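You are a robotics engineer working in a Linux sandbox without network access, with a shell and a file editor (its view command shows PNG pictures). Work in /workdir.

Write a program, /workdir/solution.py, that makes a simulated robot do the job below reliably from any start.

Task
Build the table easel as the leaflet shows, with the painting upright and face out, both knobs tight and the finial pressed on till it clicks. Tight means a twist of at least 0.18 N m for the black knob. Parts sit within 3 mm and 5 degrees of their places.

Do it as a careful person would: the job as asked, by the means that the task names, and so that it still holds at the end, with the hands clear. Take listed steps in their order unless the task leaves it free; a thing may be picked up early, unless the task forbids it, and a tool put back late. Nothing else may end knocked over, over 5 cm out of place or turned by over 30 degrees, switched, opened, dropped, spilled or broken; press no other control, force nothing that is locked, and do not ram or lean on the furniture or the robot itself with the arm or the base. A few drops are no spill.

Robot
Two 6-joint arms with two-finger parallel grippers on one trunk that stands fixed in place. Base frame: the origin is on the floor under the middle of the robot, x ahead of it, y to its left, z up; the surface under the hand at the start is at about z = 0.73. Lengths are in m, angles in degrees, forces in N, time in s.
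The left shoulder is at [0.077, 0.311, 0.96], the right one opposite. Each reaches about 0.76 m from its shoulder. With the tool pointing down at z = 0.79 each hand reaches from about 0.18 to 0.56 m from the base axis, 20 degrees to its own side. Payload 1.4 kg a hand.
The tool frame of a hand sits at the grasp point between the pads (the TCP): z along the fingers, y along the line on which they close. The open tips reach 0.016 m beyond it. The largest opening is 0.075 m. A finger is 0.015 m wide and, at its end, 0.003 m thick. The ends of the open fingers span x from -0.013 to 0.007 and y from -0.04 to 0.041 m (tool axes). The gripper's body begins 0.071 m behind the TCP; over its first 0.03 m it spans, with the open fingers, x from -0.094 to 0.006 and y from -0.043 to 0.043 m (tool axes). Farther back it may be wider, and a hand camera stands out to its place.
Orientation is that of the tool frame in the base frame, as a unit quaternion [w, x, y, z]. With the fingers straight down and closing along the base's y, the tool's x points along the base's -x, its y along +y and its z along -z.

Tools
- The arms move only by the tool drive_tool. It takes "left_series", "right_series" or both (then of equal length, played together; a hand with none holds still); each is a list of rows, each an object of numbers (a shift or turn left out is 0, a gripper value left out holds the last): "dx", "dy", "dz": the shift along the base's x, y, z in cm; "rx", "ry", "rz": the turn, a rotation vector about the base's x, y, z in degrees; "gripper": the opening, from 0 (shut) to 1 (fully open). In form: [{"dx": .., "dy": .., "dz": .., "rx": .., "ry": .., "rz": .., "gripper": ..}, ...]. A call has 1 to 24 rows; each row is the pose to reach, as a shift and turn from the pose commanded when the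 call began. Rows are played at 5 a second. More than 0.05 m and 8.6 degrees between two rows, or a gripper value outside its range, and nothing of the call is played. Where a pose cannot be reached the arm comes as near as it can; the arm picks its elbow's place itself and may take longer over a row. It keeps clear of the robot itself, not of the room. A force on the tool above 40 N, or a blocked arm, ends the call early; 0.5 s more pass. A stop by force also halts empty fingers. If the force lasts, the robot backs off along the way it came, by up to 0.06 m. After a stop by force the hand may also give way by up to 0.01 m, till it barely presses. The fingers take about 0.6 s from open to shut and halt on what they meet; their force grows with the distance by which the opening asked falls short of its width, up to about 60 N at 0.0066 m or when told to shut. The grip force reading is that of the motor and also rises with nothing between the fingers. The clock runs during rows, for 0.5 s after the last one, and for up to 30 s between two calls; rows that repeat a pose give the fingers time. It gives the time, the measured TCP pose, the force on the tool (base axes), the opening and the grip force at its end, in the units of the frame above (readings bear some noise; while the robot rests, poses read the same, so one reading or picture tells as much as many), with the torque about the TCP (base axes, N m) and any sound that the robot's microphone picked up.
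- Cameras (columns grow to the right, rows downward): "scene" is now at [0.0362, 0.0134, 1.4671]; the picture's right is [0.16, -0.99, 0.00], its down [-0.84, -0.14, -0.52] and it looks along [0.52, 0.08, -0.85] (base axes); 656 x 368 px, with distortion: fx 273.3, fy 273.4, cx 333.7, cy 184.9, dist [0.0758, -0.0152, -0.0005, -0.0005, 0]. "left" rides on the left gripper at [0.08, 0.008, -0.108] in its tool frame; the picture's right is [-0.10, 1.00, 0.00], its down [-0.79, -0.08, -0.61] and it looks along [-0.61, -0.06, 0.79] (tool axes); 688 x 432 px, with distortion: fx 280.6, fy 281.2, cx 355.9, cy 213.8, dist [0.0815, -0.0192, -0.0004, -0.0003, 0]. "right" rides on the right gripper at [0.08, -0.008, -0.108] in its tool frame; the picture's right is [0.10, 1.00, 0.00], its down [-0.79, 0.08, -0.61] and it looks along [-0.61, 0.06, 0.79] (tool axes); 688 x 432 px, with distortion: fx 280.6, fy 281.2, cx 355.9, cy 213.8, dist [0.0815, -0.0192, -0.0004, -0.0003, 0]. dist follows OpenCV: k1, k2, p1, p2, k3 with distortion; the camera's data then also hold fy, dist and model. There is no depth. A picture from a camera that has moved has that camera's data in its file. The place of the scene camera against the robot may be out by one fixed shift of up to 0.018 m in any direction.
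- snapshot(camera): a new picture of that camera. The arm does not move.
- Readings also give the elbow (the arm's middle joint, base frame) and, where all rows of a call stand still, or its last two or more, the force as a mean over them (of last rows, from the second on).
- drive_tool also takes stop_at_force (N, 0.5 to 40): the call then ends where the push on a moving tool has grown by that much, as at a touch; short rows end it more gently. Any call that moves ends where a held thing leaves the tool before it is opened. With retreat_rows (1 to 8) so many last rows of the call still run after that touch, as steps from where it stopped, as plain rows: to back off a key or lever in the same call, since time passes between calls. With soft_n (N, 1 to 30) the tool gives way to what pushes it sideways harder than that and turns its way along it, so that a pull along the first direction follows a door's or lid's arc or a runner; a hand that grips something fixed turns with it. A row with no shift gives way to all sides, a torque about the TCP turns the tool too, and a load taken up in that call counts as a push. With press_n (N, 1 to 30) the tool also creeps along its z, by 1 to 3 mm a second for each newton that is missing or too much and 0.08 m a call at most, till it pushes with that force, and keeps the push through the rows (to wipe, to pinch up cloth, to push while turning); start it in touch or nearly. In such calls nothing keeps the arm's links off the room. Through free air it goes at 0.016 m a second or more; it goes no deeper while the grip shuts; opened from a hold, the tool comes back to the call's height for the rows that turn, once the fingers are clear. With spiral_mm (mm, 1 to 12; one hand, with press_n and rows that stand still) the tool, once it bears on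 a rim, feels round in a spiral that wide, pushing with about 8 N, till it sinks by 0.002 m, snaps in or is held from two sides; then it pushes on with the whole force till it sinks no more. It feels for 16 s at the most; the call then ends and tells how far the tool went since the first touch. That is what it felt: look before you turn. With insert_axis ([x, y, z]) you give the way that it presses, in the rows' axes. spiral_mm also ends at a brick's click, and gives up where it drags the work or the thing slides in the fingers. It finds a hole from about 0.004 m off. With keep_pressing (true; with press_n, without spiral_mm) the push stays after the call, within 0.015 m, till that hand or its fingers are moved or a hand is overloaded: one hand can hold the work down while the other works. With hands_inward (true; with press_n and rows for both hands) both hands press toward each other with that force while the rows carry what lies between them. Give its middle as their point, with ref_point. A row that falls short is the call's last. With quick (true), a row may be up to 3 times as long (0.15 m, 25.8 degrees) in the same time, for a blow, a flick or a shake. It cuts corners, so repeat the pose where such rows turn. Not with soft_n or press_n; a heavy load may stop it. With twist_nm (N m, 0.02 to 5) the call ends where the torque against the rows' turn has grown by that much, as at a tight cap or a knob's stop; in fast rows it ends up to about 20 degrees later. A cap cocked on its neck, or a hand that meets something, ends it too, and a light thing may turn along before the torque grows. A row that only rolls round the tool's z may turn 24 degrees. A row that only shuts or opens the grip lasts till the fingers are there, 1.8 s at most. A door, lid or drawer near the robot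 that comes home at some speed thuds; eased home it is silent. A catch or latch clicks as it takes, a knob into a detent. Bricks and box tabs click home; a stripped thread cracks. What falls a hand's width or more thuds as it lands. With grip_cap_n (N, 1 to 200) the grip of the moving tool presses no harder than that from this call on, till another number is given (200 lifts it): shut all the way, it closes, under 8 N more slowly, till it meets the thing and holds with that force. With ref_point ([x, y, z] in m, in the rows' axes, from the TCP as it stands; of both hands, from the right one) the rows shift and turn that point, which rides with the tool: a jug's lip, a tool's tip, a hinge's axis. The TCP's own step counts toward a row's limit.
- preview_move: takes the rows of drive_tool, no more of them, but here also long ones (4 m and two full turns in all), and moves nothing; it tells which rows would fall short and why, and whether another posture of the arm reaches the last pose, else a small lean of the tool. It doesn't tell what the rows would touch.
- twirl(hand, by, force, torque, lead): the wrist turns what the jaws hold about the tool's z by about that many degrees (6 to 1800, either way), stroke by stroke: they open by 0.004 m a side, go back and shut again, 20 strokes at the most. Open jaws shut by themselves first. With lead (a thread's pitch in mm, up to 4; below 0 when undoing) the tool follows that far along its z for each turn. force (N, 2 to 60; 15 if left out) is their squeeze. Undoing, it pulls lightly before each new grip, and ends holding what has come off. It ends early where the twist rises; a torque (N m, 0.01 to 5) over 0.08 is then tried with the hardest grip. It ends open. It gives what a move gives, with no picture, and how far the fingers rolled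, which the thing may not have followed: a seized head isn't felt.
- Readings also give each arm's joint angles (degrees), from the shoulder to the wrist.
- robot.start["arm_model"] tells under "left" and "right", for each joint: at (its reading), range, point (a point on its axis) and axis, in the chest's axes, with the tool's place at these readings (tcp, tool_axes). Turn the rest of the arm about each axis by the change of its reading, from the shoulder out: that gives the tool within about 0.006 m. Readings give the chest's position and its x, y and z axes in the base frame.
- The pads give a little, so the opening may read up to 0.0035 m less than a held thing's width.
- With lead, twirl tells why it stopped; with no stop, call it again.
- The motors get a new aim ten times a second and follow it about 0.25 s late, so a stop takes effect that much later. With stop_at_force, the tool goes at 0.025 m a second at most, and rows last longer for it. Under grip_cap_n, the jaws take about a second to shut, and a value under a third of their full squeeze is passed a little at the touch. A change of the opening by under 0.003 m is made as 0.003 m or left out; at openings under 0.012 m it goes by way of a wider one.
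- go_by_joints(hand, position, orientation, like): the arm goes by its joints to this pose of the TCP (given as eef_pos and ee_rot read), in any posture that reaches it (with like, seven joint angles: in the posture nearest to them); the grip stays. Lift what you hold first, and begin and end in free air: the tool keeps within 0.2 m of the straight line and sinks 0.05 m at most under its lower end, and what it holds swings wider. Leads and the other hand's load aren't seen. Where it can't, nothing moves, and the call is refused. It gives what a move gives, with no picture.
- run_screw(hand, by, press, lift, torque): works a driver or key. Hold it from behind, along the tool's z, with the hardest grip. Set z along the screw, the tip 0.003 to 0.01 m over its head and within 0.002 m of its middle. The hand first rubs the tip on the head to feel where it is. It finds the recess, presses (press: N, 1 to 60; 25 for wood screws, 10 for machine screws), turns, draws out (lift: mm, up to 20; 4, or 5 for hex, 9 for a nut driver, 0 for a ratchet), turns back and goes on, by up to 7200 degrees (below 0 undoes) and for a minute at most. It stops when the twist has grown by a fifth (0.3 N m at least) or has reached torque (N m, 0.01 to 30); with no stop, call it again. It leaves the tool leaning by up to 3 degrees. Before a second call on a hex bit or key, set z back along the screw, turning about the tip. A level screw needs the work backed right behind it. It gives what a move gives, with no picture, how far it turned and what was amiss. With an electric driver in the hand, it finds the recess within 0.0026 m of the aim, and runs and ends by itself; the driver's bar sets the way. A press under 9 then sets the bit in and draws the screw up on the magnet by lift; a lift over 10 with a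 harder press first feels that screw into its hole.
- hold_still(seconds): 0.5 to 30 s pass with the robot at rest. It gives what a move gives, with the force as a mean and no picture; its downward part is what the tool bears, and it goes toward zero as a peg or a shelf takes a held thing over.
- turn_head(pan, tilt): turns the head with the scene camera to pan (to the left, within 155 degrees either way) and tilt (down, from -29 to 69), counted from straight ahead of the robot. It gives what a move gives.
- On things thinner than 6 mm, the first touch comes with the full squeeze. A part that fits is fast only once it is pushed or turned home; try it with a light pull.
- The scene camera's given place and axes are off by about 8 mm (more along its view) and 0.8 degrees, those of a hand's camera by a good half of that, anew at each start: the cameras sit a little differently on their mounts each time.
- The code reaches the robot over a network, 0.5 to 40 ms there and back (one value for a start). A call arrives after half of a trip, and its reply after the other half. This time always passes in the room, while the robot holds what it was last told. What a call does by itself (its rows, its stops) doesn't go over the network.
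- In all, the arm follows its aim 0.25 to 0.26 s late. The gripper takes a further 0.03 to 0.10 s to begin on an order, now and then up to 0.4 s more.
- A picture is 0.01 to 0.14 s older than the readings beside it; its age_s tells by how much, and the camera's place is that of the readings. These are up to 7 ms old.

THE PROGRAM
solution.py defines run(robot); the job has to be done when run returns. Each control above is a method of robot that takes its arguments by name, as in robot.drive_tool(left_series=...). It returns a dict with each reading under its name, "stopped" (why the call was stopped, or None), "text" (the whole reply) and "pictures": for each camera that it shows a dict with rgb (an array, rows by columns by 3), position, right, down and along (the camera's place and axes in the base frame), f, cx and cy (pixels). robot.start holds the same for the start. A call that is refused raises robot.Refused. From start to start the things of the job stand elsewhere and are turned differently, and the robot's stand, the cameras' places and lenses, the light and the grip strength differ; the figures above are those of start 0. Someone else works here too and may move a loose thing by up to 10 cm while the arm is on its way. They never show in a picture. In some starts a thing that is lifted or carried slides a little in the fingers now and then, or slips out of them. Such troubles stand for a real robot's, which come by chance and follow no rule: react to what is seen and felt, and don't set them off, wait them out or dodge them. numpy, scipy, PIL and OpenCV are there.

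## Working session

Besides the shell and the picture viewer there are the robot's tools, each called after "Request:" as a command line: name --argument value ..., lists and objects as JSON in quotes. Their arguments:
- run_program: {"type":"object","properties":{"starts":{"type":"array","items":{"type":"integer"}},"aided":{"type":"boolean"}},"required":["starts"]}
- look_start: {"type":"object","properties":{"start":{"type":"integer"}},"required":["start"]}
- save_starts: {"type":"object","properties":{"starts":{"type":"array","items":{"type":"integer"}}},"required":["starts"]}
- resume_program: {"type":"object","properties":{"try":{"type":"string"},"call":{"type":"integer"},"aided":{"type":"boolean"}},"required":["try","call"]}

Start 0 reads:
clock: 0.0
left_eef_pos: [0.2667, 0.4576, 1.0055]
left_ee_rot: [-0.001, -0.006, 1.0, 0.003]
left_wrist_force: [1.1, 0.6, -0.2]
left_torque: [0.0, 0.02, -0.01]
left_grip_width: 0.075
left_finger_force: 0.0
left_joint angles: [-32.1, 5.4, 0.0, 93.2, 81.4, 90.3, -31.4]
left_elbow: [0.0979, 0.3241, 1.2231]
right_eef_pos: [0.3186, -0.5289, 0.956]
right_ee_rot: [0.0, 0.007, 1.0, -0.01]
right_wrist_force: [0.4, 0.2, -0.3]
right_torque: [0.0, 0.0, -0.02]
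right_grip_width: 0.075
right_finger_force: 0.1
right_joint angles: [-36.7, 23.3, 0.0, 81.9, 74.1, 90.9, -35.9]
right_elbow: [0.16, -0.374, 1.2021]
chest position: [-0.0001, -0.0001, 0.96]
chest axes: [[1.0, -0.0004, 0.0], [0.0004, 1.0, 0.0], [0.0, 0.0, 1.0]]
head pan, tilt: [9.3, 58.5]
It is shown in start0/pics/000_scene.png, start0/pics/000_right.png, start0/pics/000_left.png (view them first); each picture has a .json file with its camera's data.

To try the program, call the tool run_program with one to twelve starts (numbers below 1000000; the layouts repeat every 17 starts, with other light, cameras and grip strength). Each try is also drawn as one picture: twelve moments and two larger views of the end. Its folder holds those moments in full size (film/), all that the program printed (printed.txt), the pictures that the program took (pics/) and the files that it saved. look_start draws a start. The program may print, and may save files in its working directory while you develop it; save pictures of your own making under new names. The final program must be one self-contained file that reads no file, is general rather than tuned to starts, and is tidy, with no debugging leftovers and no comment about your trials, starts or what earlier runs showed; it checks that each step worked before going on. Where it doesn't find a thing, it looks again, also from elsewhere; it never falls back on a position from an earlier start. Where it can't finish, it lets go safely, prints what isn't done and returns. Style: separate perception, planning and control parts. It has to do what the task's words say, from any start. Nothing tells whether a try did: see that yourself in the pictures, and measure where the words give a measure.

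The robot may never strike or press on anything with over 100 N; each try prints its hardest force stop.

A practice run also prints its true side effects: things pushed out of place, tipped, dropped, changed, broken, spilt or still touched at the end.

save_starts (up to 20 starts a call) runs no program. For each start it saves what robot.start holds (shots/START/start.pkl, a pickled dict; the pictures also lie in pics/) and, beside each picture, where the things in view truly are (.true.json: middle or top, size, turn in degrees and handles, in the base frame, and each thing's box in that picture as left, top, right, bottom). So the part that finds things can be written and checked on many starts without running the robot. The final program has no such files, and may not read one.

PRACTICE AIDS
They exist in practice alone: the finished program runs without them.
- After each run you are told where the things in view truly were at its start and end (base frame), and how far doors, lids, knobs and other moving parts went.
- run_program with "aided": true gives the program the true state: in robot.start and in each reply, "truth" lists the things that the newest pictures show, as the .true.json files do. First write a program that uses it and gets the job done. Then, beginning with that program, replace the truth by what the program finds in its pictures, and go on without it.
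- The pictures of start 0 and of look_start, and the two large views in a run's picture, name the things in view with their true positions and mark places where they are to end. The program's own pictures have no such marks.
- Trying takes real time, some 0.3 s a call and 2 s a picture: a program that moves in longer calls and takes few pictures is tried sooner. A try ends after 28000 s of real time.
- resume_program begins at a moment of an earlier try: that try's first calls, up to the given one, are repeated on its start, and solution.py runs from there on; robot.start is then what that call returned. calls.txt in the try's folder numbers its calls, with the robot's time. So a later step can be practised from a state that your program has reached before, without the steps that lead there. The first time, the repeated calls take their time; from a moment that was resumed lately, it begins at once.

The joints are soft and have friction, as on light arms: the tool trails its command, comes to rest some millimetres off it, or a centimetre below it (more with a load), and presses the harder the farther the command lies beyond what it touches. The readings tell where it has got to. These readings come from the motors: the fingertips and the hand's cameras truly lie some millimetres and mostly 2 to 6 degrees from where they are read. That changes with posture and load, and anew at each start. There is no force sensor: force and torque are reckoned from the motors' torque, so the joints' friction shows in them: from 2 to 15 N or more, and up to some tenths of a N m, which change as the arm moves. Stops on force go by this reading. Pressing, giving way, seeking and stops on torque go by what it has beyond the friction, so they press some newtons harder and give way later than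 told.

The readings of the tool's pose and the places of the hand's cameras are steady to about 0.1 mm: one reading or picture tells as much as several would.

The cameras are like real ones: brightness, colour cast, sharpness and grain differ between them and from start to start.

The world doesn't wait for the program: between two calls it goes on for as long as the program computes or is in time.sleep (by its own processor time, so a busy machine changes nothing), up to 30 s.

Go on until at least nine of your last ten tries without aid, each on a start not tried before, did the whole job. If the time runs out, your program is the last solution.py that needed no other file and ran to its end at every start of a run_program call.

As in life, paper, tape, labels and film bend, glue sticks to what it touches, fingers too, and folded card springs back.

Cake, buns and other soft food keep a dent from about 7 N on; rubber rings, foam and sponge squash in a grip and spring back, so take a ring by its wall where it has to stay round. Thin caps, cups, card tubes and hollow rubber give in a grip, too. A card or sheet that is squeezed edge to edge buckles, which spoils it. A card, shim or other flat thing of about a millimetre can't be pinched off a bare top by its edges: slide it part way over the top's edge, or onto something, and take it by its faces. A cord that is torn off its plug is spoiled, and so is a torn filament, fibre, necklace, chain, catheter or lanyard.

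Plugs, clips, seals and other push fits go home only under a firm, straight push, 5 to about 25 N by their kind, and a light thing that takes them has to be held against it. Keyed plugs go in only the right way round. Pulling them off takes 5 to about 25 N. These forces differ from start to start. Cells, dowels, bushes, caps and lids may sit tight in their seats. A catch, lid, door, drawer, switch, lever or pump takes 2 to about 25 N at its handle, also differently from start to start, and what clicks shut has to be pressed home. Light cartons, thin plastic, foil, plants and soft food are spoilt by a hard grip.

```bash
cd /workdir; ls -laR . | head -50; cat start0/pics/*.json; nproc; free -g; python3 -c "import cv2, scipy, numpy; print(cv2.__version__, scipy.__version__, numpy.__version__)"; python3 --version
```

```text
.:
total 16
drwxr-xr-x  4 agent agent 4096 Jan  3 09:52 .
drwxr-xr-x 22 root  root  4096 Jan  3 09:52 ..
drwxr-xr-x  2 agent agent 4096 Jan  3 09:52 pics
drwxr-xr-x  3 agent agent 4096 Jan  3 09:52 start0

./pics:
total 8
drwxr-xr-x 2 agent agent 4096 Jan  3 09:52 .
drwxr-xr-x 4 agent agent 4096 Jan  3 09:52 ..

./start0:
total 12
drwxr-xr-x 3 agent agent 4096 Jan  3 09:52 .
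drwxr-xr-x 4 agent agent 4096 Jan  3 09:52 ..
drwxr-xr-x 2 agent agent 4096 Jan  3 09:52 pics

./start0/pics:
total 1068
drwxr-xr-x 2 agent agent   4096 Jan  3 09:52 .
drwxr-xr-x 3 agent agent   4096 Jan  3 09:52 ..
-rw-r--r-- 1 agent agent    278 Jan  1  1970 000_left.json
-rw-r--r-- 1 agent agent 374689 Jan  1  1970 000_left.png
-rw-r--r-- 1 agent agent    278 Jan  1  1970 000_right.json
-rw-r--r-- 1 agent agent 345878 Jan  1  1970 000_right.png
-rw-r--r-- 1 agent agent    276 Jan  1  1970 000_scene.json
-rw-r--r-- 1 agent agent 346965 Jan  1  1970 000_scene.png
{"position": [0.1876, 0.4637, 1.1125], "right": [0.0872, 0.9962, 0.0037], "down": [0.7885, -0.0713, 0.611], "along": [0.6089, -0.0503, -0.7917], "f": 280.6, "cx": 355.9, "cy": 213.8, "fy": 281.2, "dist": [0.0815, -0.0192, -0.0004, -0.0003, 0], "model": "radial", "age_s": 0.048}{"position": [0.2382, -0.5342, 1.0631], "right": [-0.0812, 0.9964, -0.022], "down": [0.7874, 0.0777, 0.6115], "along": [0.611, 0.0323, -0.7909], "f": 280.6, "cx": 355.9, "cy": 213.8, "fy": 281.2, "dist": [0.0815, -0.0192, -0.0004, -0.0003, 0], "model": "radial", "age_s": 0.041}{"position": [0.0362, 0.0134, 1.4671], "right": [0.1607, -0.987, 0.0], "down": [-0.8417, -0.1371, -0.5223], "along": [0.5155, 0.084, -0.8528], "f": 273.3, "cx": 333.7, "cy": 184.9, "fy": 273.4, "dist": [0.0758, -0.0152, -0.0005, -0.0005, 0], "model": "radial", "age_s": 0.033}2
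               total        used        free      shared  buff/cache   available
Mem:               3           0           3           0           0           3
Swap:              0           0           0
4.12.0 1.16.1 2.3.5
Python 3.13.15
```

View /workdir/start0/pics/000_scene.png

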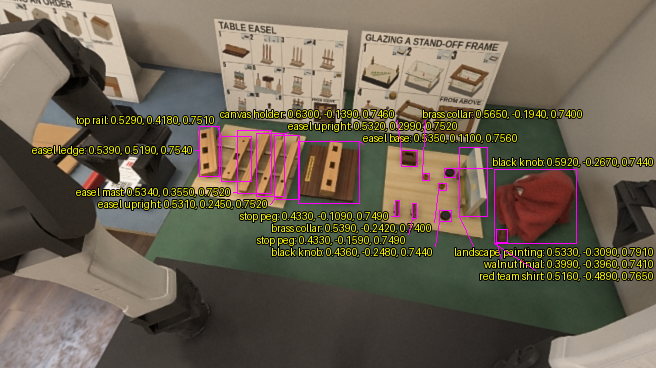

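View /workdir/start0/pics/000_right.png

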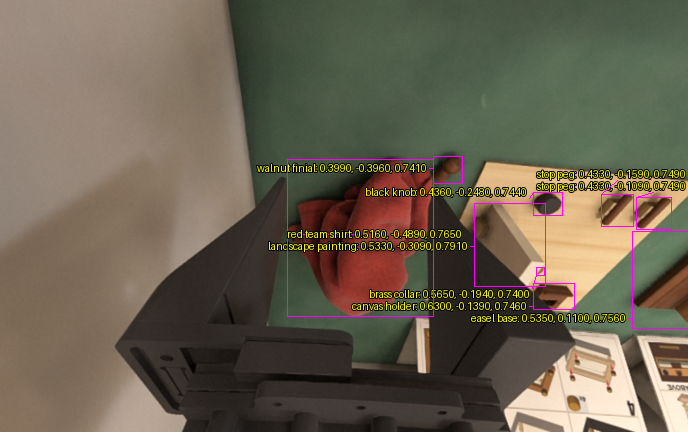

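View /workdir/start0/pics/000_left.png

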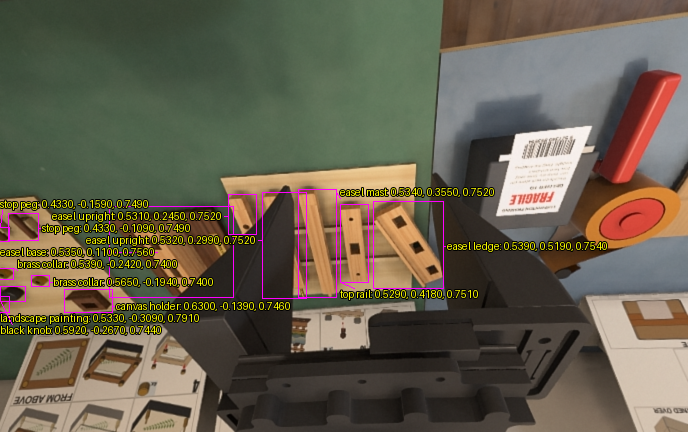

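Request:
save_starts --starts '[0,1,2,3,4,5,6,7,8,9,10,11,12,13,14,15,16]'

```text
shots/0: start.pkl, pics/000_scene.true.json, pics/000_right.true.json, pics/000_left.true.json
shots/1: start.pkl, pics/000_scene.true.json, pics/000_right.true.json, pics/000_left.true.json
shots/2: start.pkl, pics/000_scene.true.json, pics/000_right.true.json, pics/000_left.true.json
shots/3: start.pkl, pics/000_scene.true.json, pics/000_right.true.json, pics/000_left.true.json
shots/4: start.pkl, pics/000_scene.true.json, pics/000_right.true.json, pics/000_left.true.json
shots/5: start.pkl, pics/000_scene.true.json, pics/000_right.true.json, pics/000_left.true.json
shots/6: start.pkl, pics/000_scene.true.json, pics/000_right.true.json, pics/000_left.true.json
shots/7: start.pkl, pics/000_scene.true.json, pics/000_right.true.json, pics/000_left.true.json
shots/8: start.pkl, pics/000_scene.true.json, pics/000_right.true.json, pics/000_left.true.json
shots/9: start.pkl, pics/000_scene.true.json, pics/000_right.true.json, pics/000_left.true.json
shots/10: start.pkl, pics/000_scene.true.json, pics/000_right.true.json, pics/000_left.true.json
shots/11: start.pkl, pics/000_scene.true.json, pics/000_right.true.json, pics/000_left.true.json
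shots/12: start.pkl, pics/000_scene.true.json, pics/000_right.true.json, pics/000_left.true.json
shots/13: start.pkl, pics/000_scene.true.json, pics/000_right.true.json, pics/000_left.true.json
shots/14: start.pkl, pics/000_scene.true.json, pics/000_right.true.json, pics/000_left.true.json
shots/15: start.pkl, pics/000_scene.true.json, pics/000_right.true.json, pics/000_left.true.json
shots/16: start.pkl, pics/000_scene.true.json, pics/000_right.true.json, pics/000_left.true.json
```

```bash
cd /workdir; ls -R shots/0; cat shots/0/pics/000_scene.true.json; python3 -c "
import pickle
d=pickle.load(open('shots/0/start.pkl','rb'))
for k,v in d.items():
    if k=='pictures':
        for c,p in v.items():
            print(c,{kk:(vv.shape if hasattr(vv,'shape') else vv) for kk,vv in p.items()})
    else: print(k, ':', v)
"
```

```text
shots/0:
pics
start.pkl

shots/0/pics:
000_left.json
000_left.png
000_left.true.json
000_right.json
000_right.png
000_right.true.json
000_scene.json
000_scene.png
000_scene.true.json
{"time_s": 0.0, "things": [{"name": "easel base", "centre": [0.535, 0.11, 0.756], "size": [0.2, 0.17, 0.051], "yaw": -178.0, "tilt": 0, "foot_top_z": [0.73, 0.781], "box": [298, 141, 359, 203]}, {"name": "easel upright", "centre": [0.531, 0.245, 0.752], "size": [0.022, 0.016, 0.25], "yaw": -91.0, "tilt": 90, "foot_top_z": [0.744, 0.76], "box": [274, 135, 299, 199]}, {"name": "stop peg", "centre": [0.433, -0.109, 0.749], "size": [0.01, 0.01, 0.048], "yaw": -90.0, "tilt": 90, "foot_top_z": [0.743, 0.755], "box": [395, 200, 399, 216]}, {"name": "brass collar", "centre": [0.539, -0.242, 0.74], "size": [0.02, 0.02, 0.009], "yaw": -20.0, "tilt": 0, "foot_top_z": [0.736, 0.745], "box": [438, 183, 446, 190]}, {"name": "easel upright", "centre": [0.532, 0.299, 0.752], "size":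 [0.022, 0.016, 0.25], "yaw": -91.0, "tilt": 90, "foot_top_z": [0.744, 0.76], "box": [256, 133, 284, 196]}, {"name": "stop peg", "centre": [0.433, -0.159, 0.749], "size": [0.01, 0.01, 0.048], "yaw": -90.0, "tilt": 90, "foot_top_z": [0.743, 0.755], "box": [412, 203, 416, 218]}, {"name": "brass collar", "centre": [0.565, -0.194, 0.74], "size": [0.02, 0.02, 0.009], "yaw": -63.0, "tilt": 0, "foot_top_z": [0.736, 0.745], "box": [422, 173, 429, 180]}, {"name": "easel mast", "centre": [0.534, 0.355, 0.752], "size": [0.026, 0.016, 0.252], "yaw": -91.0, "tilt": 90, "foot_top_z": [0.744, 0.76], "box": [237, 130, 271, 193]}, {"name": "easel ledge", "centre": [0.539, 0.519, 0.754], "size": [0.188, 0.05, 0.021], "yaw": 26.0, "tilt": 0, "foot_top_z": [0.744, 0.765], "box": [199, 126, 219, 176]}, {"name": "top rail", "centre": [0.529, 0.418, 0.751], "size": [0.172, 0.032, 0.014], "yaw": -1.0, "tilt": 0, "foot_top_z": [0.744, 0.758], "box": [221, 136, 251, 181]}, {"name": "landscape painting", "centre": [0.533, -0.309, 0.791], "size": [0.17, 0.016, 0.11], "yaw": 180.0, "tilt": 0, "foot_top_z": [0.736, 0.846], "box": [459, 147, 487, 216]}, {"name": "canvas holder", "centre": [0.63, -0.139, 0.746], "size": [0.048, 0.05, 0.02], "yaw": 90.0, "tilt": 180, "foot_top_z": [0.736, 0.756], "box": [401, 150, 417, 166]}, {"name": "black knob", "centre": [0.592, -0.267, 0.744], "size": [0.028, 0.028, 0.016], "yaw": -49.0, "tilt": 0, "foot_top_z": [0.736, 0.752], "box": [444, 168, 455, 177]}, {"name": "black knob", "centre": [0.436, -0.248, 0.744], "size": [0.028, 0.028, 0.016], "yaw": -159.0, "tilt": 0, "foot_top_z": [0.736, 0.752], "box": [439, 210, 451, 221]}, {"name": "walnut finial", "centre": [0.399, -0.396, 0.741], "size": [0.024, 0.024, 0.037], "yaw": 69.0, "tilt": 81, "foot_top_z": [0.723, 0.759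], "box": [496, 229, 507, 242]}, {"name": "red team shirt", "centre": [0.516, -0.489, 0.765], "corners": [[0.526, -0.602, 0.74], [0.624, -0.548, 0.734], [0.538, -0.399, 0.742], [0.407, -0.421, 0.733]], "top_z": 0.859, "own_corners": [[0.436, -0.483, 0.732], [0.515, -0.463, 0.731], [0.534, -0.587, 0.731], [0.456, -0.416, 0.733]], "lies_open": 0.18, "neck": [0.608, -0.541, 0.732], "box": [494, 169, 576, 243]}]}stopped : None
text : clock: 0.0
left_eef_pos: [0.2667, 0.4576, 1.0055]
left_ee_rot: [-0.001, -0.006, 1.0, 0.003]
left_wrist_force: [1.1, 0.6, -0.2]
left_torque: [0.0, 0.02, -0.01]
left_grip_width: 0.075
left_finger_force: 0.0
left_joint angles: [-32.1, 5.4, 0.0, 93.2, 81.4, 90.3, -31.4]
left_elbow: [0.0979, 0.3241, 1.2231]
right_eef_pos: [0.3186, -0.5289, 0.956]
right_ee_rot: [0.0, 0.007, 1.0, -0.01]
right_wrist_force: [0.4, 0.2, -0.3]
right_torque: [0.0, 0.0, -0.02]
right_grip_width: 0.075
right_finger_force: 0.1
right_joint angles: [-36.7, 23.3, 0.0, 81.9, 74.1, 90.9, -35.9]
right_elbow: [0.16, -0.374, 1.2021]
chest position: [-0.0001, -0.0001, 0.96]
chest axes: [[1.0, -0.0004, 0.0], [0.0004, 1.0, 0.0], [0.0, 0.0, 1.0]]
head pan, tilt: [9.3, 58.5]
clock : 0.0
left_eef_pos : [0.2667, 0.4576, 1.0055]
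left_ee_rot : [-0.001, -0.006, 1.0, 0.003]
left_wrist_force : [1.1, 0.6, -0.2]
left_torque : [0.0, 0.02, -0.01]
left_grip_width : 0.075
left_finger_force : 0.0
left_joint angles : [-32.1, 5.4, 0.0, 93.2, 81.4, 90.3, -31.4]
left_elbow : [0.0979, 0.3241, 1.2231]
right_eef_pos : [0.3186, -0.5289, 0.956]
right_ee_rot : [0.0, 0.007, 1.0, -0.01]
right_wrist_force : [0.4, 0.2, -0.3]
right_torque : [0.0, 0.0, -0.02]
right_grip_width : 0.075
right_finger_force : 0.1
right_joint angles : [-36.7, 23.3, 0.0, 81.9, 74.1, 90.9, -35.9]
right_elbow : [0.16, -0.374, 1.2021]
chest position : [-0.0001, -0.0001, 0.96]
chest axes : [[1.0, -0.0004, 0.0], [0.0004, 1.0, 0.0], [0.0, 0.0, 1.0]]
head pan, tilt : [9.3, 58.5]
scene {'position': (3,), 'right': (3,), 'down': (3,), 'along': (3,), 'f': 273.3, 'cx': 333.7, 'cy': 184.9, 'fy': 273.4, 'dist': (5,), 'model': 'radial', 'age_s': 0.033, 'rgb': (368, 656, 3)}
right {'position': (3,), 'right': (3,), 'down': (3,), 'along': (3,), 'f': 280.6, 'cx': 355.9, 'cy': 213.8, 'fy': 281.2, 'dist': (5,), 'model': 'radial', 'age_s': 0.041, 'rgb': (432, 688, 3)}
left {'position': (3,), 'right': (3,), 'down': (3,), 'along': (3,), 'f': 280.6, 'cx': 355.9, 'cy': 213.8, 'fy': 281.2, 'dist': (5,), 'model': 'radial', 'age_s': 0.048, 'rgb': (432, 688, 3)}
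arm_model : {'left': {'at': [-32.06, 5.4, 0.0, 93.16, 81.38, 90.33, -31.36], 'range': [[-148.0, 173.0], [-88.0, 118.0], [0.0, 0.0], [2.0, 175.0], [-88.0, 88.0], [2.0, 178.0], [-118.0, 118.0]], 'point': [[0.06, 0.3, -0.0409], [0.077, 0.3106, 0.0], [0.077, 0.3106, 0.0], [0.098, 0.3238, 0.2628], [0.3109, 0.4572, 0.2856], [0.3444, 0.4782, 0.2117], [0.3109, 0.4574, 0.1764]], 'axis': [[0.0, 0.0, -1.0], [-0.5309, 0.8475, 0.0], [0.0, 0.0, 0.0], [-0.5309, 0.8475, 0.0], [-0.5309, 0.8475, 0.0], [0.8475, 0.5309, 0.0009], [0.0023, -0.0054, 1.0]], 'slides': [False, False, False, False, False, False, False], 'tcp': [0.2666, 0.4576, 0.0455], 'tool_axes': [[-0.9999, -0.0123, 0.0022], [-0.0123, 0.9999, 0.0055], [-0.0023, 0.0054, -1.0]]}, 'right': {'at': [-36.75, 23.31, 0.0, 81.86, 74.11, 90.93, -35.94], 'range': [[-148.0, 173.0], [-88.0, 118.0], [0.0, 0.0], [2.0, 175.0], [-88.0, 88.0], [2.0, 178.0], [-118.0, 118.0]], 'point': [[0.06, -0.3, -0.0409], [0.076, -0.3119, 0.0], [0.076, -0.3119, 0.0], [0.1597, -0.3744, 0.2425], [0.3618, -0.5253, 0.2363], [0.3942, -0.5495, 0.1628], [0.3625, -0.5266, 0.127]], 'axis': [[0.0, 0.0, 1.0], [0.5983, 0.8013, 0.0], [0.0, 0.0, 0.0], [0.5983, 0.8013, 0.0], [0.5983, 0.8013, 0.0], [-0.8012, 0.5982, -0.0126], [0.0004, -0.0206, -0.9998]], 'slides': [False, False, False, False, False, False, False], 'tcp': [0.3186, -0.5287, -0.004], 'tool_axes': [[-0.9999, 0.0142, -0.0007], [0.0142, 0.9997, -0.0206], [0.0004, -0.0206, -0.9998]]}}
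```

```bash
cd /workdir; python3 -c "
import pickle,cv2,numpy as np
ims=[]
for s in range(17):
    d=pickle.load(open(f'shots/{s}/start.pkl','rb'))
    im=d['pictures']['scene']['rgb'][:,:,::-1].copy()
    print(s, im.shape, d['head pan, tilt'], d['left_eef_pos'], d['right_eef_pos'], d['chest position'], d['pictures']['left']['rgb'].shape, d['pictures']['scene']['f'],d['pictures']['left']['f'])
    im=cv2.resize(im,(656,368))
    cv2.putText(im,str(s),(10,30),0,1,(0,255,255),2)
    ims.append(im)
ims.append(np.zeros_like(ims[0]))
for k in range(3):
    cv2.imwrite(f'/tmp/m{k}.png',np.vstack([np.hstack(ims[k*6+i*2:k*6+i*2+2]) for i in range(3)]))
"
```

```text
0 (368, 656, 3) [9.3, 58.5] [0.2667, 0.4576, 1.0055] [0.3186, -0.5289, 0.956] [-0.0001, -0.0001, 0.96] (432, 688, 3) 273.3 280.6
1 (368, 656, 3) [0.6, 59.8] [0.2729, 0.4453, 0.9524] [0.3359, -0.2064, 0.9543] [-0.0, 0.0001, 0.9599] (432, 688, 3) 251.4 280.6
2 (368, 656, 3) [-5.1, 54.1] [0.2785, 0.4364, 1.0052] [0.2977, -0.554, 0.9553] [0.0, -0.0, 0.9599] (432, 688, 3) 279.2 280.6
3 (368, 656, 3) [15.0, 61.3] [0.2279, 0.5044, 0.986] [0.2904, -0.4187, 0.9535] [0.0, 0.0001, 0.9599] (432, 688, 3) 270.5 280.6
4 (368, 656, 3) [-14.4, 63.0] [0.2931, 0.4078, 0.9536] [0.2986, -0.257, 0.9949] [-0.0002, 0.0, 0.96] (432, 688, 3) 251.5 280.6
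5 (368, 656, 3) [0.4, 57.8] [0.2663, 0.4625, 1.0005] [0.2628, -0.4667, 0.9723] [-0.0002, 0.0, 0.9601] (432, 688, 3) 279.6 280.6
6 (368, 656, 3) [15.5, 61.2] [0.3066, 0.1285, 0.9848] [0.2549, -0.4706, 0.9958] [0.0001, 0.0, 0.96] (432, 688, 3) 278.8 280.6
7 (368, 656, 3) [18.7, 58.7] [0.3245, 0.5207, 0.9548] [0.324, -0.524, 0.9564] [-0.0003, 0.0001, 0.9601] (432, 688, 3) 268.6 280.6
8 (368, 656, 3) [5.4, 59.3] [0.2755, 0.4459, 1.0057] [0.3378, -0.2017, 0.9545] [-0.0, -0.0001, 0.9601] (432, 688, 3) 238.6 280.6
9 (368, 656, 3) [-12.7, 59.8] [0.3143, 0.3588, 0.9517] [0.1705, -0.5389, 0.9889] [-0.0001, -0.0001, 0.9601] (432, 688, 3) 272.4 280.6
10 (368, 656, 3) [4.8, 57.5] [0.2782, 0.4385, 0.9736] [0.3255, -0.2228, 0.986] [0.0002, -0.0002, 0.9599] (432, 688, 3) 254.5 280.6
11 (368, 656, 3) [11.0, 47.5] [0.2847, 0.4326, 0.9526] [0.3215, -0.2262, 0.954] [-0.0001, -0.0, 0.96] (432, 688, 3) 298.4 280.6
12 (368, 656, 3) [-2.4, 56.0] [0.2827, 0.4302, 0.9536] [0.325, -0.2213, 0.9988] [0.0, 0.0, 0.96] (432, 688, 3) 262.6 280.6
13 (368, 656, 3) [14.4, 52.5] [0.3582, 0.4745, 0.9535] [0.2847, -0.5671, 0.9539] [-0.0001, -0.0001, 0.9599] (432, 688, 3) 236.3 280.6
14 (368, 656, 3) [-7.5, 49.8] [0.2766, 0.4433, 1.0049] [0.375, -0.2417, 0.9532] [0.0001, -0.0001, 0.9601] (432, 688, 3) 236.2 280.6
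15 (368, 656, 3) [5.6, 66.5] [0.2808, 0.5674, 0.9547] [0.3583, -0.4723, 0.9549] [0.0001, 0.0001, 0.9603] (432, 688, 3) 225.2 280.6
16 (368, 656, 3) [-8.0, 63.7] [0.3339, 0.5118, 0.9549] [0.3422, -0.1967, 0.9527] [0.0, 0.0001, 0.9598] (432, 688, 3) 228.4 280.6
```

View /tmp/m0.png

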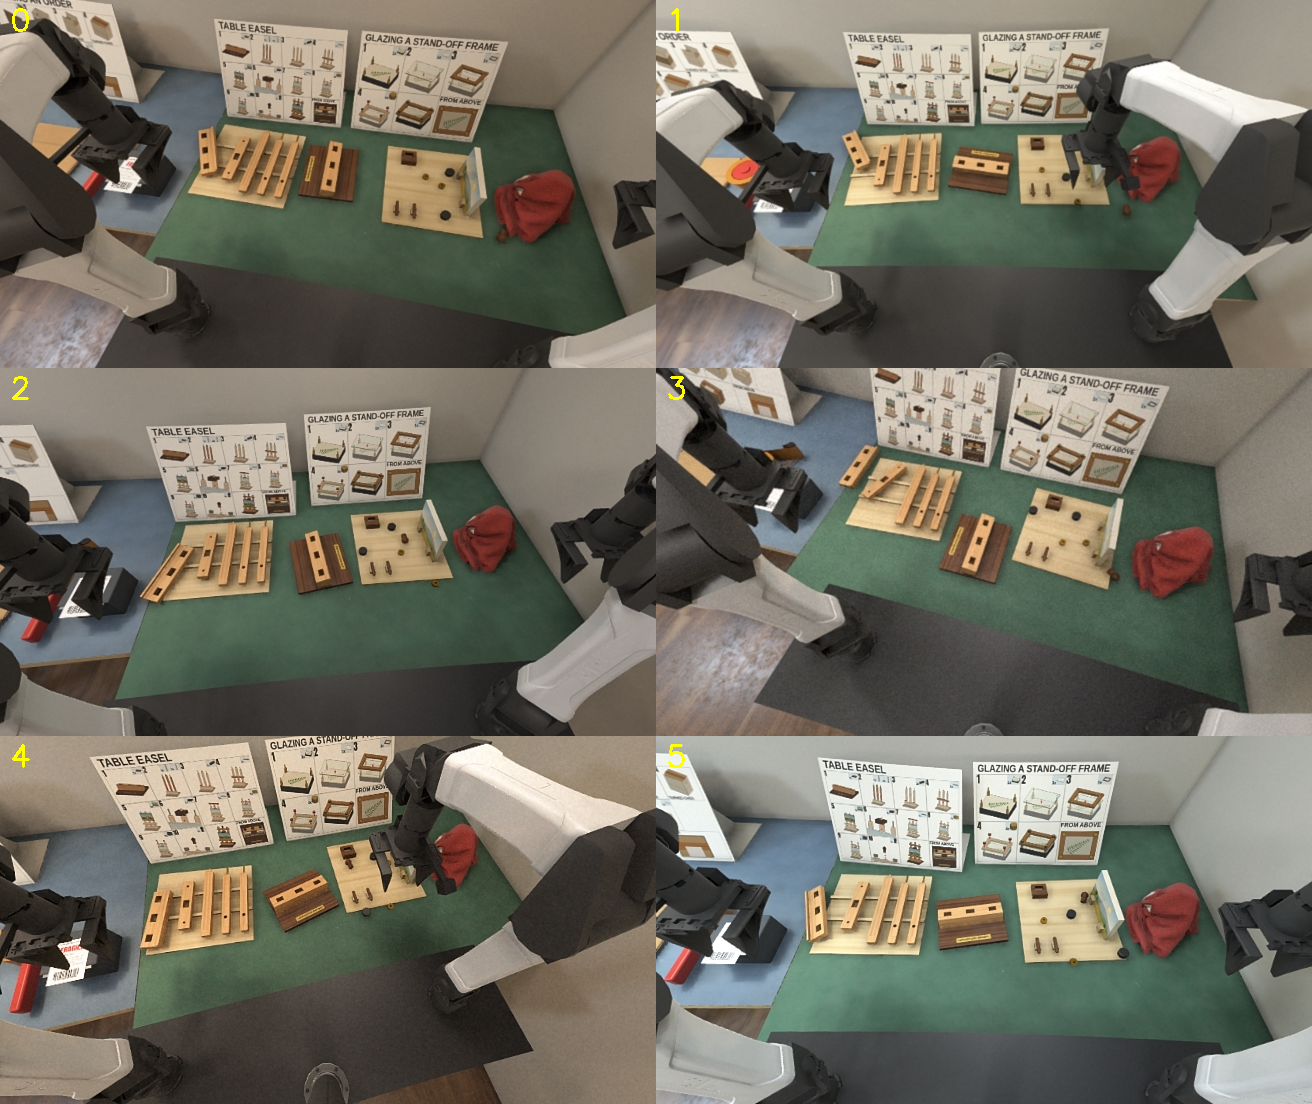

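View /tmp/m1.png

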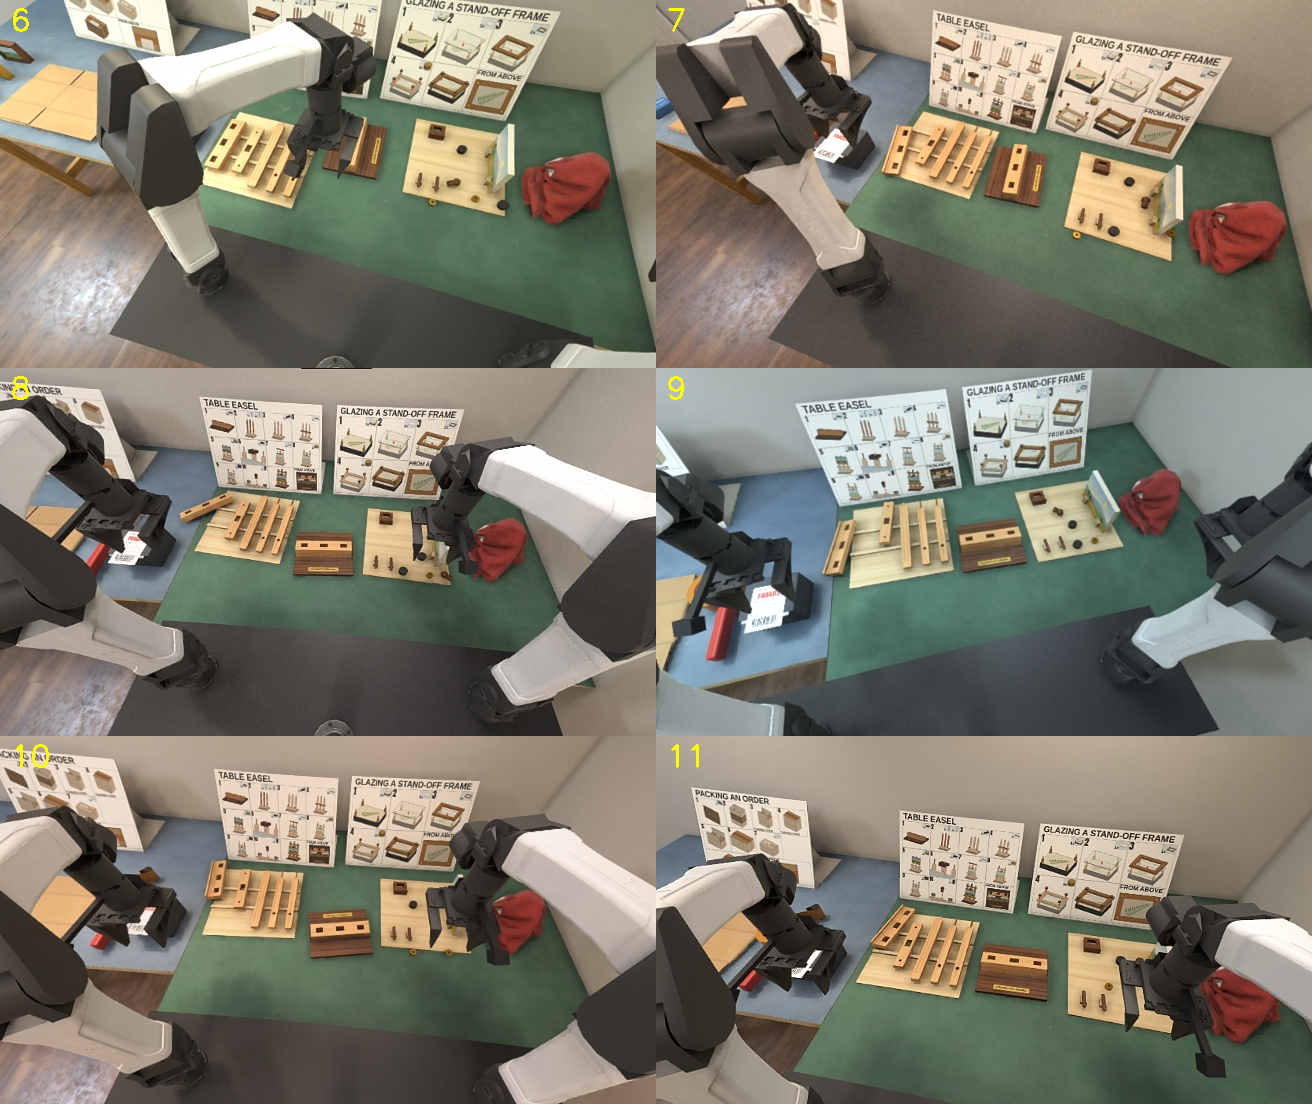

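View /tmp/m2.png

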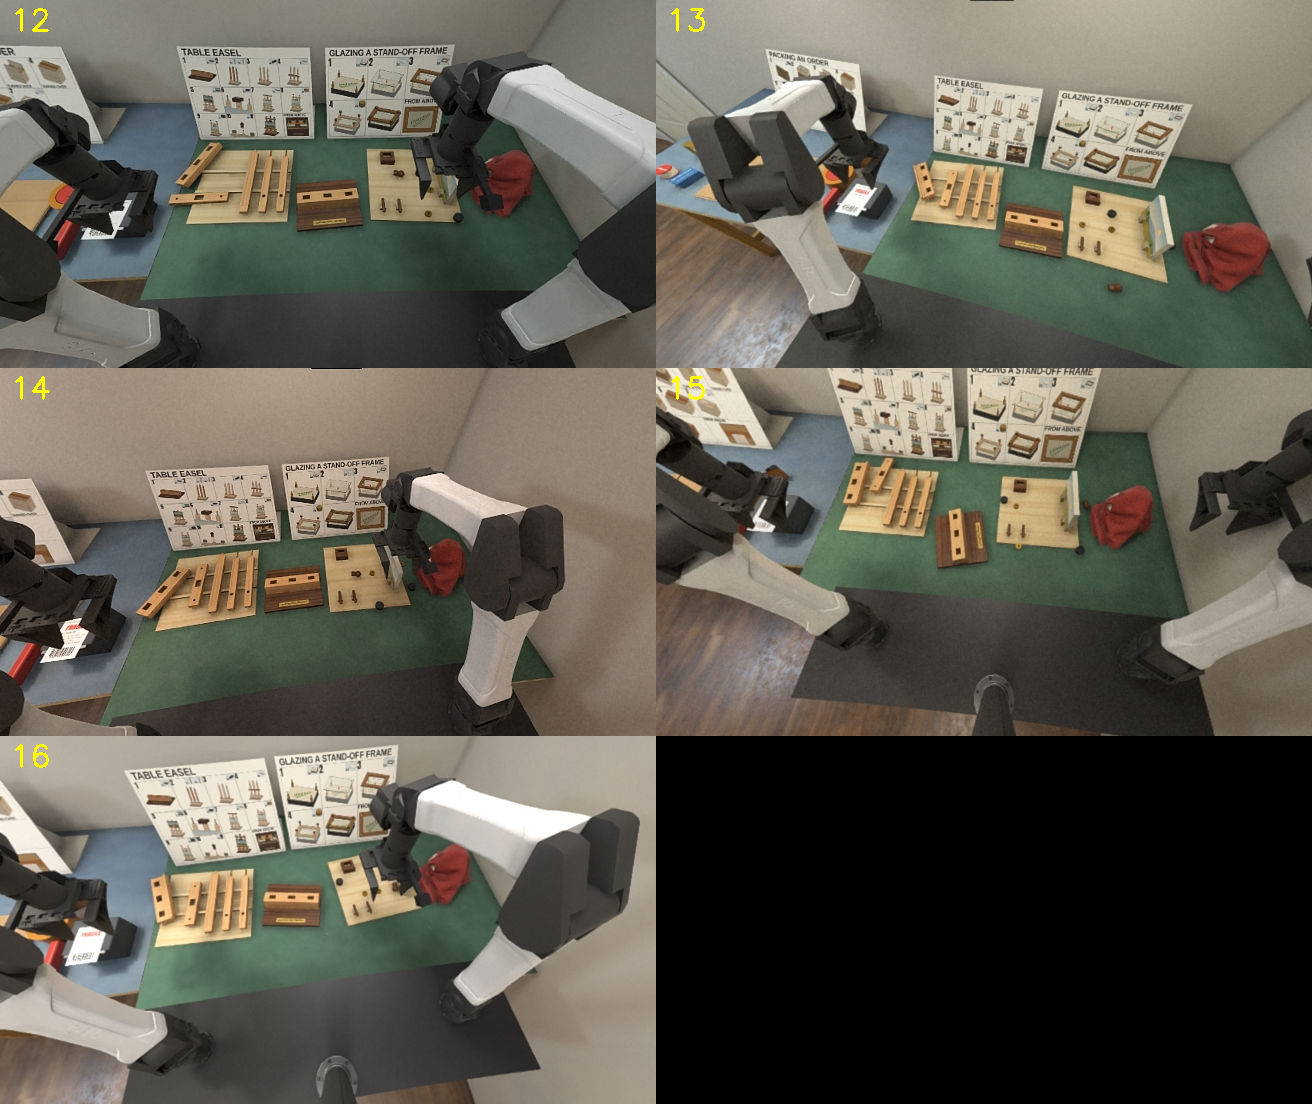

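```bash
cd /workdir; python3 -c "
import json,collections
T=collections.defaultdict(list)
for s in range(17):
    seen={}
    for c in ['scene','left','right']:
        d=json.load(open(f'shots/{s}/pics/000_{c}.true.json'))
        for t in d['things']:
            seen[(t['name'],tuple(t['centre']))]=t
    for k,t in seen.items(): T[k[0]].append((s,t))
for n,l in T.items():
    if n in ('red team shirt',): 
        print(n,[t['centre'][:2] for s,t in l]); continue
    print(n, l[0][1].get('size'))
    if n.split()[0] in ('easel','stop','brass','top','landscape','canvas','black','walnut'):
        print('  '+'; '.join(f\"{s}: {t['centre'][0]:.3f} {t['centre'][1]:.3f} {t['centre'][2]:.3f} y{t.get('yaw'):.0f} t{t.get('tilt')}\" for s,t in l))
"
```

```text
easel base [0.2, 0.17, 0.051]
  0: 0.535 0.110 0.756 y-178 t0; 1: 0.520 0.063 0.756 y80 t0; 2: 0.532 0.004 0.756 y9 t0; 3: 0.412 0.157 0.756 y179 t0; 4: 0.475 -0.034 0.756 y-74 t0; 5: 0.504 0.070 0.756 y-80 t0; 6: 0.554 0.102 0.756 y2 t0; 7: 0.513 0.111 0.756 y6 t0; 8: 0.454 0.078 0.756 y-86 t0; 9: 0.480 -0.126 0.756 y-93 t0; 10: 0.473 0.020 0.756 y100 t0; 11: 0.544 0.040 0.756 y-88 t0; 12: 0.453 0.021 0.756 y-86 t0; 13: 0.455 -0.029 0.756 y-88 t0; 14: 0.500 0.068 0.756 y-90 t0; 15: 0.391 0.157 0.756 y13 t0; 16: 0.475 0.082 0.756 y-100 t0
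easel upright [0.022, 0.016, 0.25]
  0: 0.531 0.245 0.752 y-91 t90; 0: 0.532 0.299 0.752 y-91 t90; 1: 0.549 0.236 0.752 y-86 t90; 1: 0.545 0.289 0.752 y-86 t90; 2: 0.588 0.183 0.752 y-90 t90; 2: 0.588 0.237 0.752 y-90 t90; 3: 0.549 0.309 0.752 y-85 t90; 3: 0.545 0.363 0.752 y-85 t90; 4: 0.516 0.144 0.752 y-95 t90; 4: 0.520 0.198 0.752 y-95 t90; 5: 0.538 0.233 0.752 y-90 t90; 5: 0.538 0.287 0.752 y-90 t90; 6: 0.449 0.248 0.752 y-91 t90; 6: 0.449 0.302 0.752 y-91 t90; 7: 0.530 0.244 0.752 y-90 t90; 7: 0.530 0.298 0.752 y-90 t90; 8: 0.551 0.234 0.752 y-95 t90; 8: 0.556 0.288 0.752 y-95 t90; 9: 0.567 0.021 0.752 y-91 t90; 9: 0.568 0.075 0.752 y-91 t90; 10: 0.589 0.195 0.752 y-87 t90; 10: 0.586 0.249 0.752 y-87 t90; 11: 0.577 0.199 0.752 y-89 t90; 11: 0.576 0.253 0.752 y-89 t90; 12: 0.544 0.168 0.752 y-90 t90; 12: 0.545 0.222 0.752 y-90 t90; 13: 0.566 0.131 0.752 y-83 t90; 13: 0.560 0.185 0.752 y-83 t90; 14: 0.562 0.225 0.752 y-88 t90; 14: 0.561 0.279 0.752 y-88 t90; 15: 0.538 0.309 0.752 y-90 t90; 15: 0.538 0.363 0.752 y-90 t90; 16: 0.522 0.249 0.752 y-91 t90; 16: 0.523 0.303 0.752 y-91 t90
stop peg [0.01, 0.01, 0.048]
  0: 0.433 -0.109 0.749 y-90 t90; 0: 0.433 -0.159 0.749 y-90 t90; 1: 0.433 -0.109 0.749 y-90 t90; 1: 0.433 -0.159 0.749 y-90 t90; 2: 0.483 -0.159 0.749 y-90 t90; 2: 0.483 -0.209 0.749 y-90 t90; 3: 0.443 0.003 0.749 y-94 t90; 3: 0.439 -0.047 0.749 y-94 t90; 4: 0.433 -0.209 0.749 y-90 t90; 4: 0.433 -0.259 0.749 y-90 t90; 5: 0.418 -0.125 0.749 y-86 t90; 5: 0.421 -0.175 0.749 y-86 t90; 6: 0.483 -0.109 0.749 y-90 t90; 6: 0.483 -0.159 0.749 y-90 t90; 7: 0.433 -0.109 0.749 y-90 t90; 7: 0.433 -0.159 0.749 y-90 t90; 8: 0.429 -0.101 0.749 y-93 t90; 8: 0.426 -0.150 0.749 y-93 t90; 9: 0.430 -0.297 0.749 y-91 t90; 9: 0.429 -0.347 0.749 y-91 t90; 10: 0.483 -0.159 0.749 y-90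 t90; 10: 0.483 -0.209 0.749 y-90 t90; 11: 0.483 -0.159 0.749 y-90 t90; 11: 0.483 -0.209 0.749 y-90 t90; 12: 0.438 -0.153 0.749 y-93 t90; 12: 0.436 -0.203 0.749 y-93 t90; 13: 0.435 -0.189 0.749 y-92 t90; 13: 0.433 -0.239 0.749 y-92 t90; 14: 0.432 -0.092 0.749 y-91 t90; 14: 0.431 -0.142 0.749 y-91 t90; 15: 0.433 -0.009 0.749 y-90 t90; 15: 0.433 -0.059 0.749 y-90 t90; 16: 0.413 -0.137 0.749 y-83 t90; 16: 0.419 -0.186 0.749 y-83 t90
brass collar [0.02, 0.02, 0.009]
  0: 0.539 -0.242 0.740 y-20 t0; 0: 0.565 -0.194 0.740 y-63 t0; 1: 0.517 -0.147 0.740 y167 t0; 1: 0.394 -0.249 0.740 y-120 t0; 2: 0.542 -0.262 0.740 y96 t0; 2: 0.423 -0.340 0.734 y-17 t0; 3: 0.496 -0.089 0.740 y161 t0; 3: 0.515 -0.157 0.740 y-119 t0; 4: 0.378 -0.316 0.737 y0 t18; 4: 0.549 -0.368 0.740 y132 t0; 5: 0.507 -0.149 0.740 y88 t0; 5: 0.375 -0.220 0.739 y72 t34; 6: 0.426 -0.156 0.734 y117 t0; 6: 0.468 -0.269 0.740 y82 t0; 7: 0.374 -0.106 0.734 y118 t0; 7: 0.466 -0.346 0.740 y149 t0; 8: 0.546 -0.258 0.740 y-66 t0; 8: 0.400 -0.275 0.740 y33 t0; 9: 0.553 -0.558 0.734 y30 t0; 9: 0.419 -0.454 0.740 y-176 t0; 10: 0.424 -0.219 0.734 y77 t0; 10: 0.434 -0.329 0.739 y78 t30; 11: 0.540 -0.229 0.740 y-132 t0; 11: 0.560 -0.292 0.740 y-147 t0; 12: 0.409 -0.289 0.740 y146 t0; 12: 0.497 -0.315 0.740 y-72 t0; 13: 0.510 -0.192 0.740 y-92 t0; 13: 0.517 -0.285 0.740 y-152 t0; 14: 0.523 -0.228 0.740 y-159 t0; 15: 0.539 -0.030 0.740 y0 t0; 15: 0.380 -0.046 0.738 y-57 t20; 16: 0.482 -0.185 0.740 y146 t0; 16: 0.485 -0.237 0.740 y-115 t0
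easel mast [0.026, 0.016, 0.252]
  0: 0.534 0.355 0.752 y-91 t90; 1: 0.542 0.345 0.752 y-86 t90; 2: 0.589 0.293 0.752 y-90 t90; 3: 0.541 0.419 0.752 y-85 t90; 4: 0.526 0.254 0.752 y-95 t90; 5: 0.539 0.343 0.752 y-90 t90; 6: 0.451 0.358 0.752 y-91 t90; 7: 0.531 0.354 0.752 y-90 t90; 8: 0.562 0.343 0.752 y-95 t90; 9: 0.570 0.131 0.752 y-91 t90; 10: 0.584 0.305 0.752 y-87 t90; 11: 0.577 0.309 0.752 y-89 t90; 12: 0.546 0.278 0.752 y-90 t90; 13: 0.555 0.241 0.752 y-83 t90; 14: 0.560 0.335 0.752 y-88 t90; 15: 0.538 0.419 0.752 y-90 t90; 16: 0.526 0.359 0.752 y-91 t90
easel ledge [0.188, 0.05, 0.021]
  0: 0.539 0.519 0.754 y26 t0; 1: 0.595 0.516 0.752 y34 t6; 2: 0.525 0.456 0.753 y159 t5; 3: 0.608 0.645 0.740 y0 t0; 4: 0.494 0.398 0.754 y-8 t0; 5: 0.515 0.529 0.751 y-157 t20; 6: 0.447 0.496 0.754 y-1 t0; 7: 0.467 0.509 0.753 y-166 t4; 8: 0.615 0.541 0.750 y-51 t14; 9: 0.567 0.326 0.749 y168 t21; 10: 0.654 0.487 0.751 y-167 t6; 11: 0.635 0.444 0.753 y173 t5; 12: 0.616 0.458 0.749 y-24 t16; 13: 0.553 0.411 0.754 y-145 t12; 14: 0.539 0.500 0.754 y-24 t0; 15: 0.580 0.573 0.754 y4 t0; 16: 0.553 0.525 0.754 y16 t0
top rail [0.172, 0.032, 0.014]
  0: 0.529 0.418 0.751 y-1 t0; 1: 0.531 0.408 0.751 y4 t0; 2: 0.583 0.356 0.751 y0 t0; 3: 0.563 0.525 0.751 y159 t0; 4: 0.525 0.317 0.751 y-5 t0; 5: 0.544 0.421 0.751 y178 t0; 6: 0.446 0.421 0.751 y-1 t0; 7: 0.525 0.417 0.751 y0 t0; 8: 0.561 0.407 0.751 y-5 t0; 9: 0.628 0.186 0.750 y-6 t5; 10: 0.617 0.381 0.751 y-174 t0; 11: 0.570 0.372 0.751 y1 t0; 12: 0.479 0.424 0.743 y92 t0; 13: 0.541 0.302 0.751 y7 t0; 14: 0.551 0.397 0.751 y2 t0; 15: 0.633 0.494 0.747 y177 t5; 16: 0.521 0.423 0.751 y-1 t0
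landscape painting [0.17, 0.016, 0.11]
  0: 0.533 -0.309 0.791 y180 t0; 1: 0.533 -0.309 0.791 y180 t0; 2: 0.583 -0.359 0.791 y180 t0; 3: 0.530 -0.202 0.791 y176 t0; 4: 0.533 -0.409 0.791 y180 t0; 5: 0.530 -0.318 0.791 y-176 t0; 6: 0.583 -0.309 0.791 y180 t0; 7: 0.533 -0.309 0.791 y180 t0; 8: 0.519 -0.305 0.791 y177 t0; 9: 0.527 -0.499 0.791 y179 t0; 10: 0.583 -0.359 0.791 y180 t0; 11: 0.583 -0.359 0.791 y180 t0; 12: 0.528 -0.357 0.791 y177 t0; 13: 0.528 -0.393 0.791 y178 t0; 14: 0.527 -0.294 0.791 y179 t0; 15: 0.533 -0.209 0.791 y180 t0; 16: 0.536 -0.323 0.791 y-173 t0
canvas holder [0.048, 0.05, 0.02]
  0: 0.630 -0.139 0.746 y90 t180; 1: 0.630 -0.139 0.746 y90 t180; 2: 0.680 -0.189 0.746 y90 t180; 3: 0.637 -0.039 0.746 y86 t180; 4: 0.630 -0.239 0.746 y90 t180; 5: 0.616 -0.142 0.746 y94 t180; 6: 0.680 -0.139 0.746 y90 t180; 7: 0.630 -0.139 0.746 y90 t180; 8: 0.624 -0.140 0.746 y87 t180; 9: 0.627 -0.330 0.746 y89 t180; 10: 0.680 -0.189 0.746 y90 t180; 11: 0.680 -0.189 0.746 y90 t180; 12: 0.633 -0.192 0.746 y87 t180; 13: 0.631 -0.226 0.746 y88 t180; 14: 0.628 -0.126 0.746 y89 t180; 15: 0.630 -0.039 0.746 y90 t180; 16: 0.612 -0.143 0.746 y97 t180
black knob [0.028, 0.028, 0.016]
  0: 0.592 -0.267 0.744 y-49 t0; 0: 0.436 -0.248 0.744 y-159 t0; 1: 0.485 -0.225 0.744 y-34 t0; 2: 0.556 -0.139 0.744 y26 t0; 2: 0.651 -0.253 0.744 y-123 t0; 3: 0.588 0.020 0.744 y-49 t0; 3: 0.602 -0.116 0.744 y-71 t0; 4: 0.588 -0.324 0.744 y-165 t0; 4: 0.374 -0.230 0.741 y128 t13; 5: 0.529 -0.233 0.744 y-28 t0; 5: 0.402 -0.357 0.744 y174 t0; 6: 0.466 -0.340 0.744 y161 t0; 6: 0.629 -0.220 0.744 y46 t0; 7: 0.417 -0.199 0.744 y11 t0; 7: 0.600 -0.226 0.744 y-96 t0; 8: 0.467 -0.256 0.744 y7 t0; 8: 0.406 -0.190 0.744 y98 t0; 9: 0.416 -0.394 0.744 y115 t0; 9: 0.492 -0.407 0.744 y-26 t0; 10: 0.608 -0.231 0.744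 y-62 t0; 10: 0.585 -0.296 0.744 y-48 t0; 11: 0.545 -0.407 0.742 y-81 t18; 11: 0.635 -0.270 0.744 y77 t0; 12: 0.564 -0.293 0.744 y-113 t0; 12: 0.393 -0.374 0.744 y126 t0; 13: 0.579 -0.288 0.744 y78 t0; 13: 0.509 -0.456 0.738 y62 t0; 14: 0.387 -0.221 0.744 y134 t0; 14: 0.448 -0.358 0.738 y21 t0; 15: 0.380 -0.249 0.742 y-179 t20; 15: 0.561 0.017 0.744 y114 t0; 16: 0.546 -0.099 0.744 y6 t0
walnut finial [0.024, 0.024, 0.037]
  0: 0.399 -0.396 0.741 y69 t81; 1: 0.365 -0.392 0.741 y95 t81; 2: 0.591 -0.285 0.747 y-3 t83; 3: 0.427 -0.243 0.743 y-26 t105; 4: 0.574 -0.227 0.747 y-167 t83; 5: 0.593 -0.281 0.747 y-126 t81; 6: 0.502 -0.207 0.747 y116 t83; 7: 0.540 -0.274 0.747 y177 t83; 8: 0.400 -0.324 0.747 y-121 t83; 9: 0.551 -0.379 0.747 y33 t83; 10: 0.633 -0.319 0.747 y91 t83; 11: 0.636 -0.319 0.747 y141 t83; 12: 0.561 -0.222 0.747 y72 t83; 13: 0.327 -0.283 0.741 y16 t81; 14: 0.523 -0.167 0.747 y75 t83; 15: 0.562 -0.282 0.741 y-96 t81; 16: 0.488 -0.299 0.747 y-83 t82
red team shirt [[0.516, -0.489], [0.516, -0.389], [0.516, -0.389]]
shipping label [0.076, 0.114, 0.0]
fittings board [0.28, 0.29, 0.031]
ribbed parts board [0.3, 0.29, 0.014]
label feeder [0.12, 0.118, 0.075]
```

```bash
cd /workdir; mkdir -p dev; cat > solution.py <<'EOF'
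import numpy as np
from scipy.spatial.transform import Rotation as Rot
def quat(R):
    q=Rot.from_matrix(R).as_quat(); return [float(q[3]),float(q[0]),float(q[1]),float(q[2])]
D=np.diag([-1.,1,-1])
def run(robot):
    print([m for m in dir(robot) if not m.startswith('_')])
    print(robot.start.keys())
    print(robot.start.get('truth'))
    for (p,pitch) in [((0.55,0.25,1.0),60),((0.64,0.33,1.02),70),((0.64,0.18,1.02),70),((0.62,0.33,0.96),70),((0.62,0.18,0.96),70),((0.60,0.33,0.90),70),((0.60,0.18,0.90),70)]:
        R=Rot.from_euler('y',-pitch,degrees=True).as_matrix()@D
        try:
            r=robot.go_by_joints(hand='left',position=list(p),orientation=quat(R))
            print(r['text']); print(r.keys())
            r=robot.snapshot(camera='left')
            print(r['text'])
        except robot.Refused as e:
            print('refused',e)
EOF
```

```text
(no output)
```

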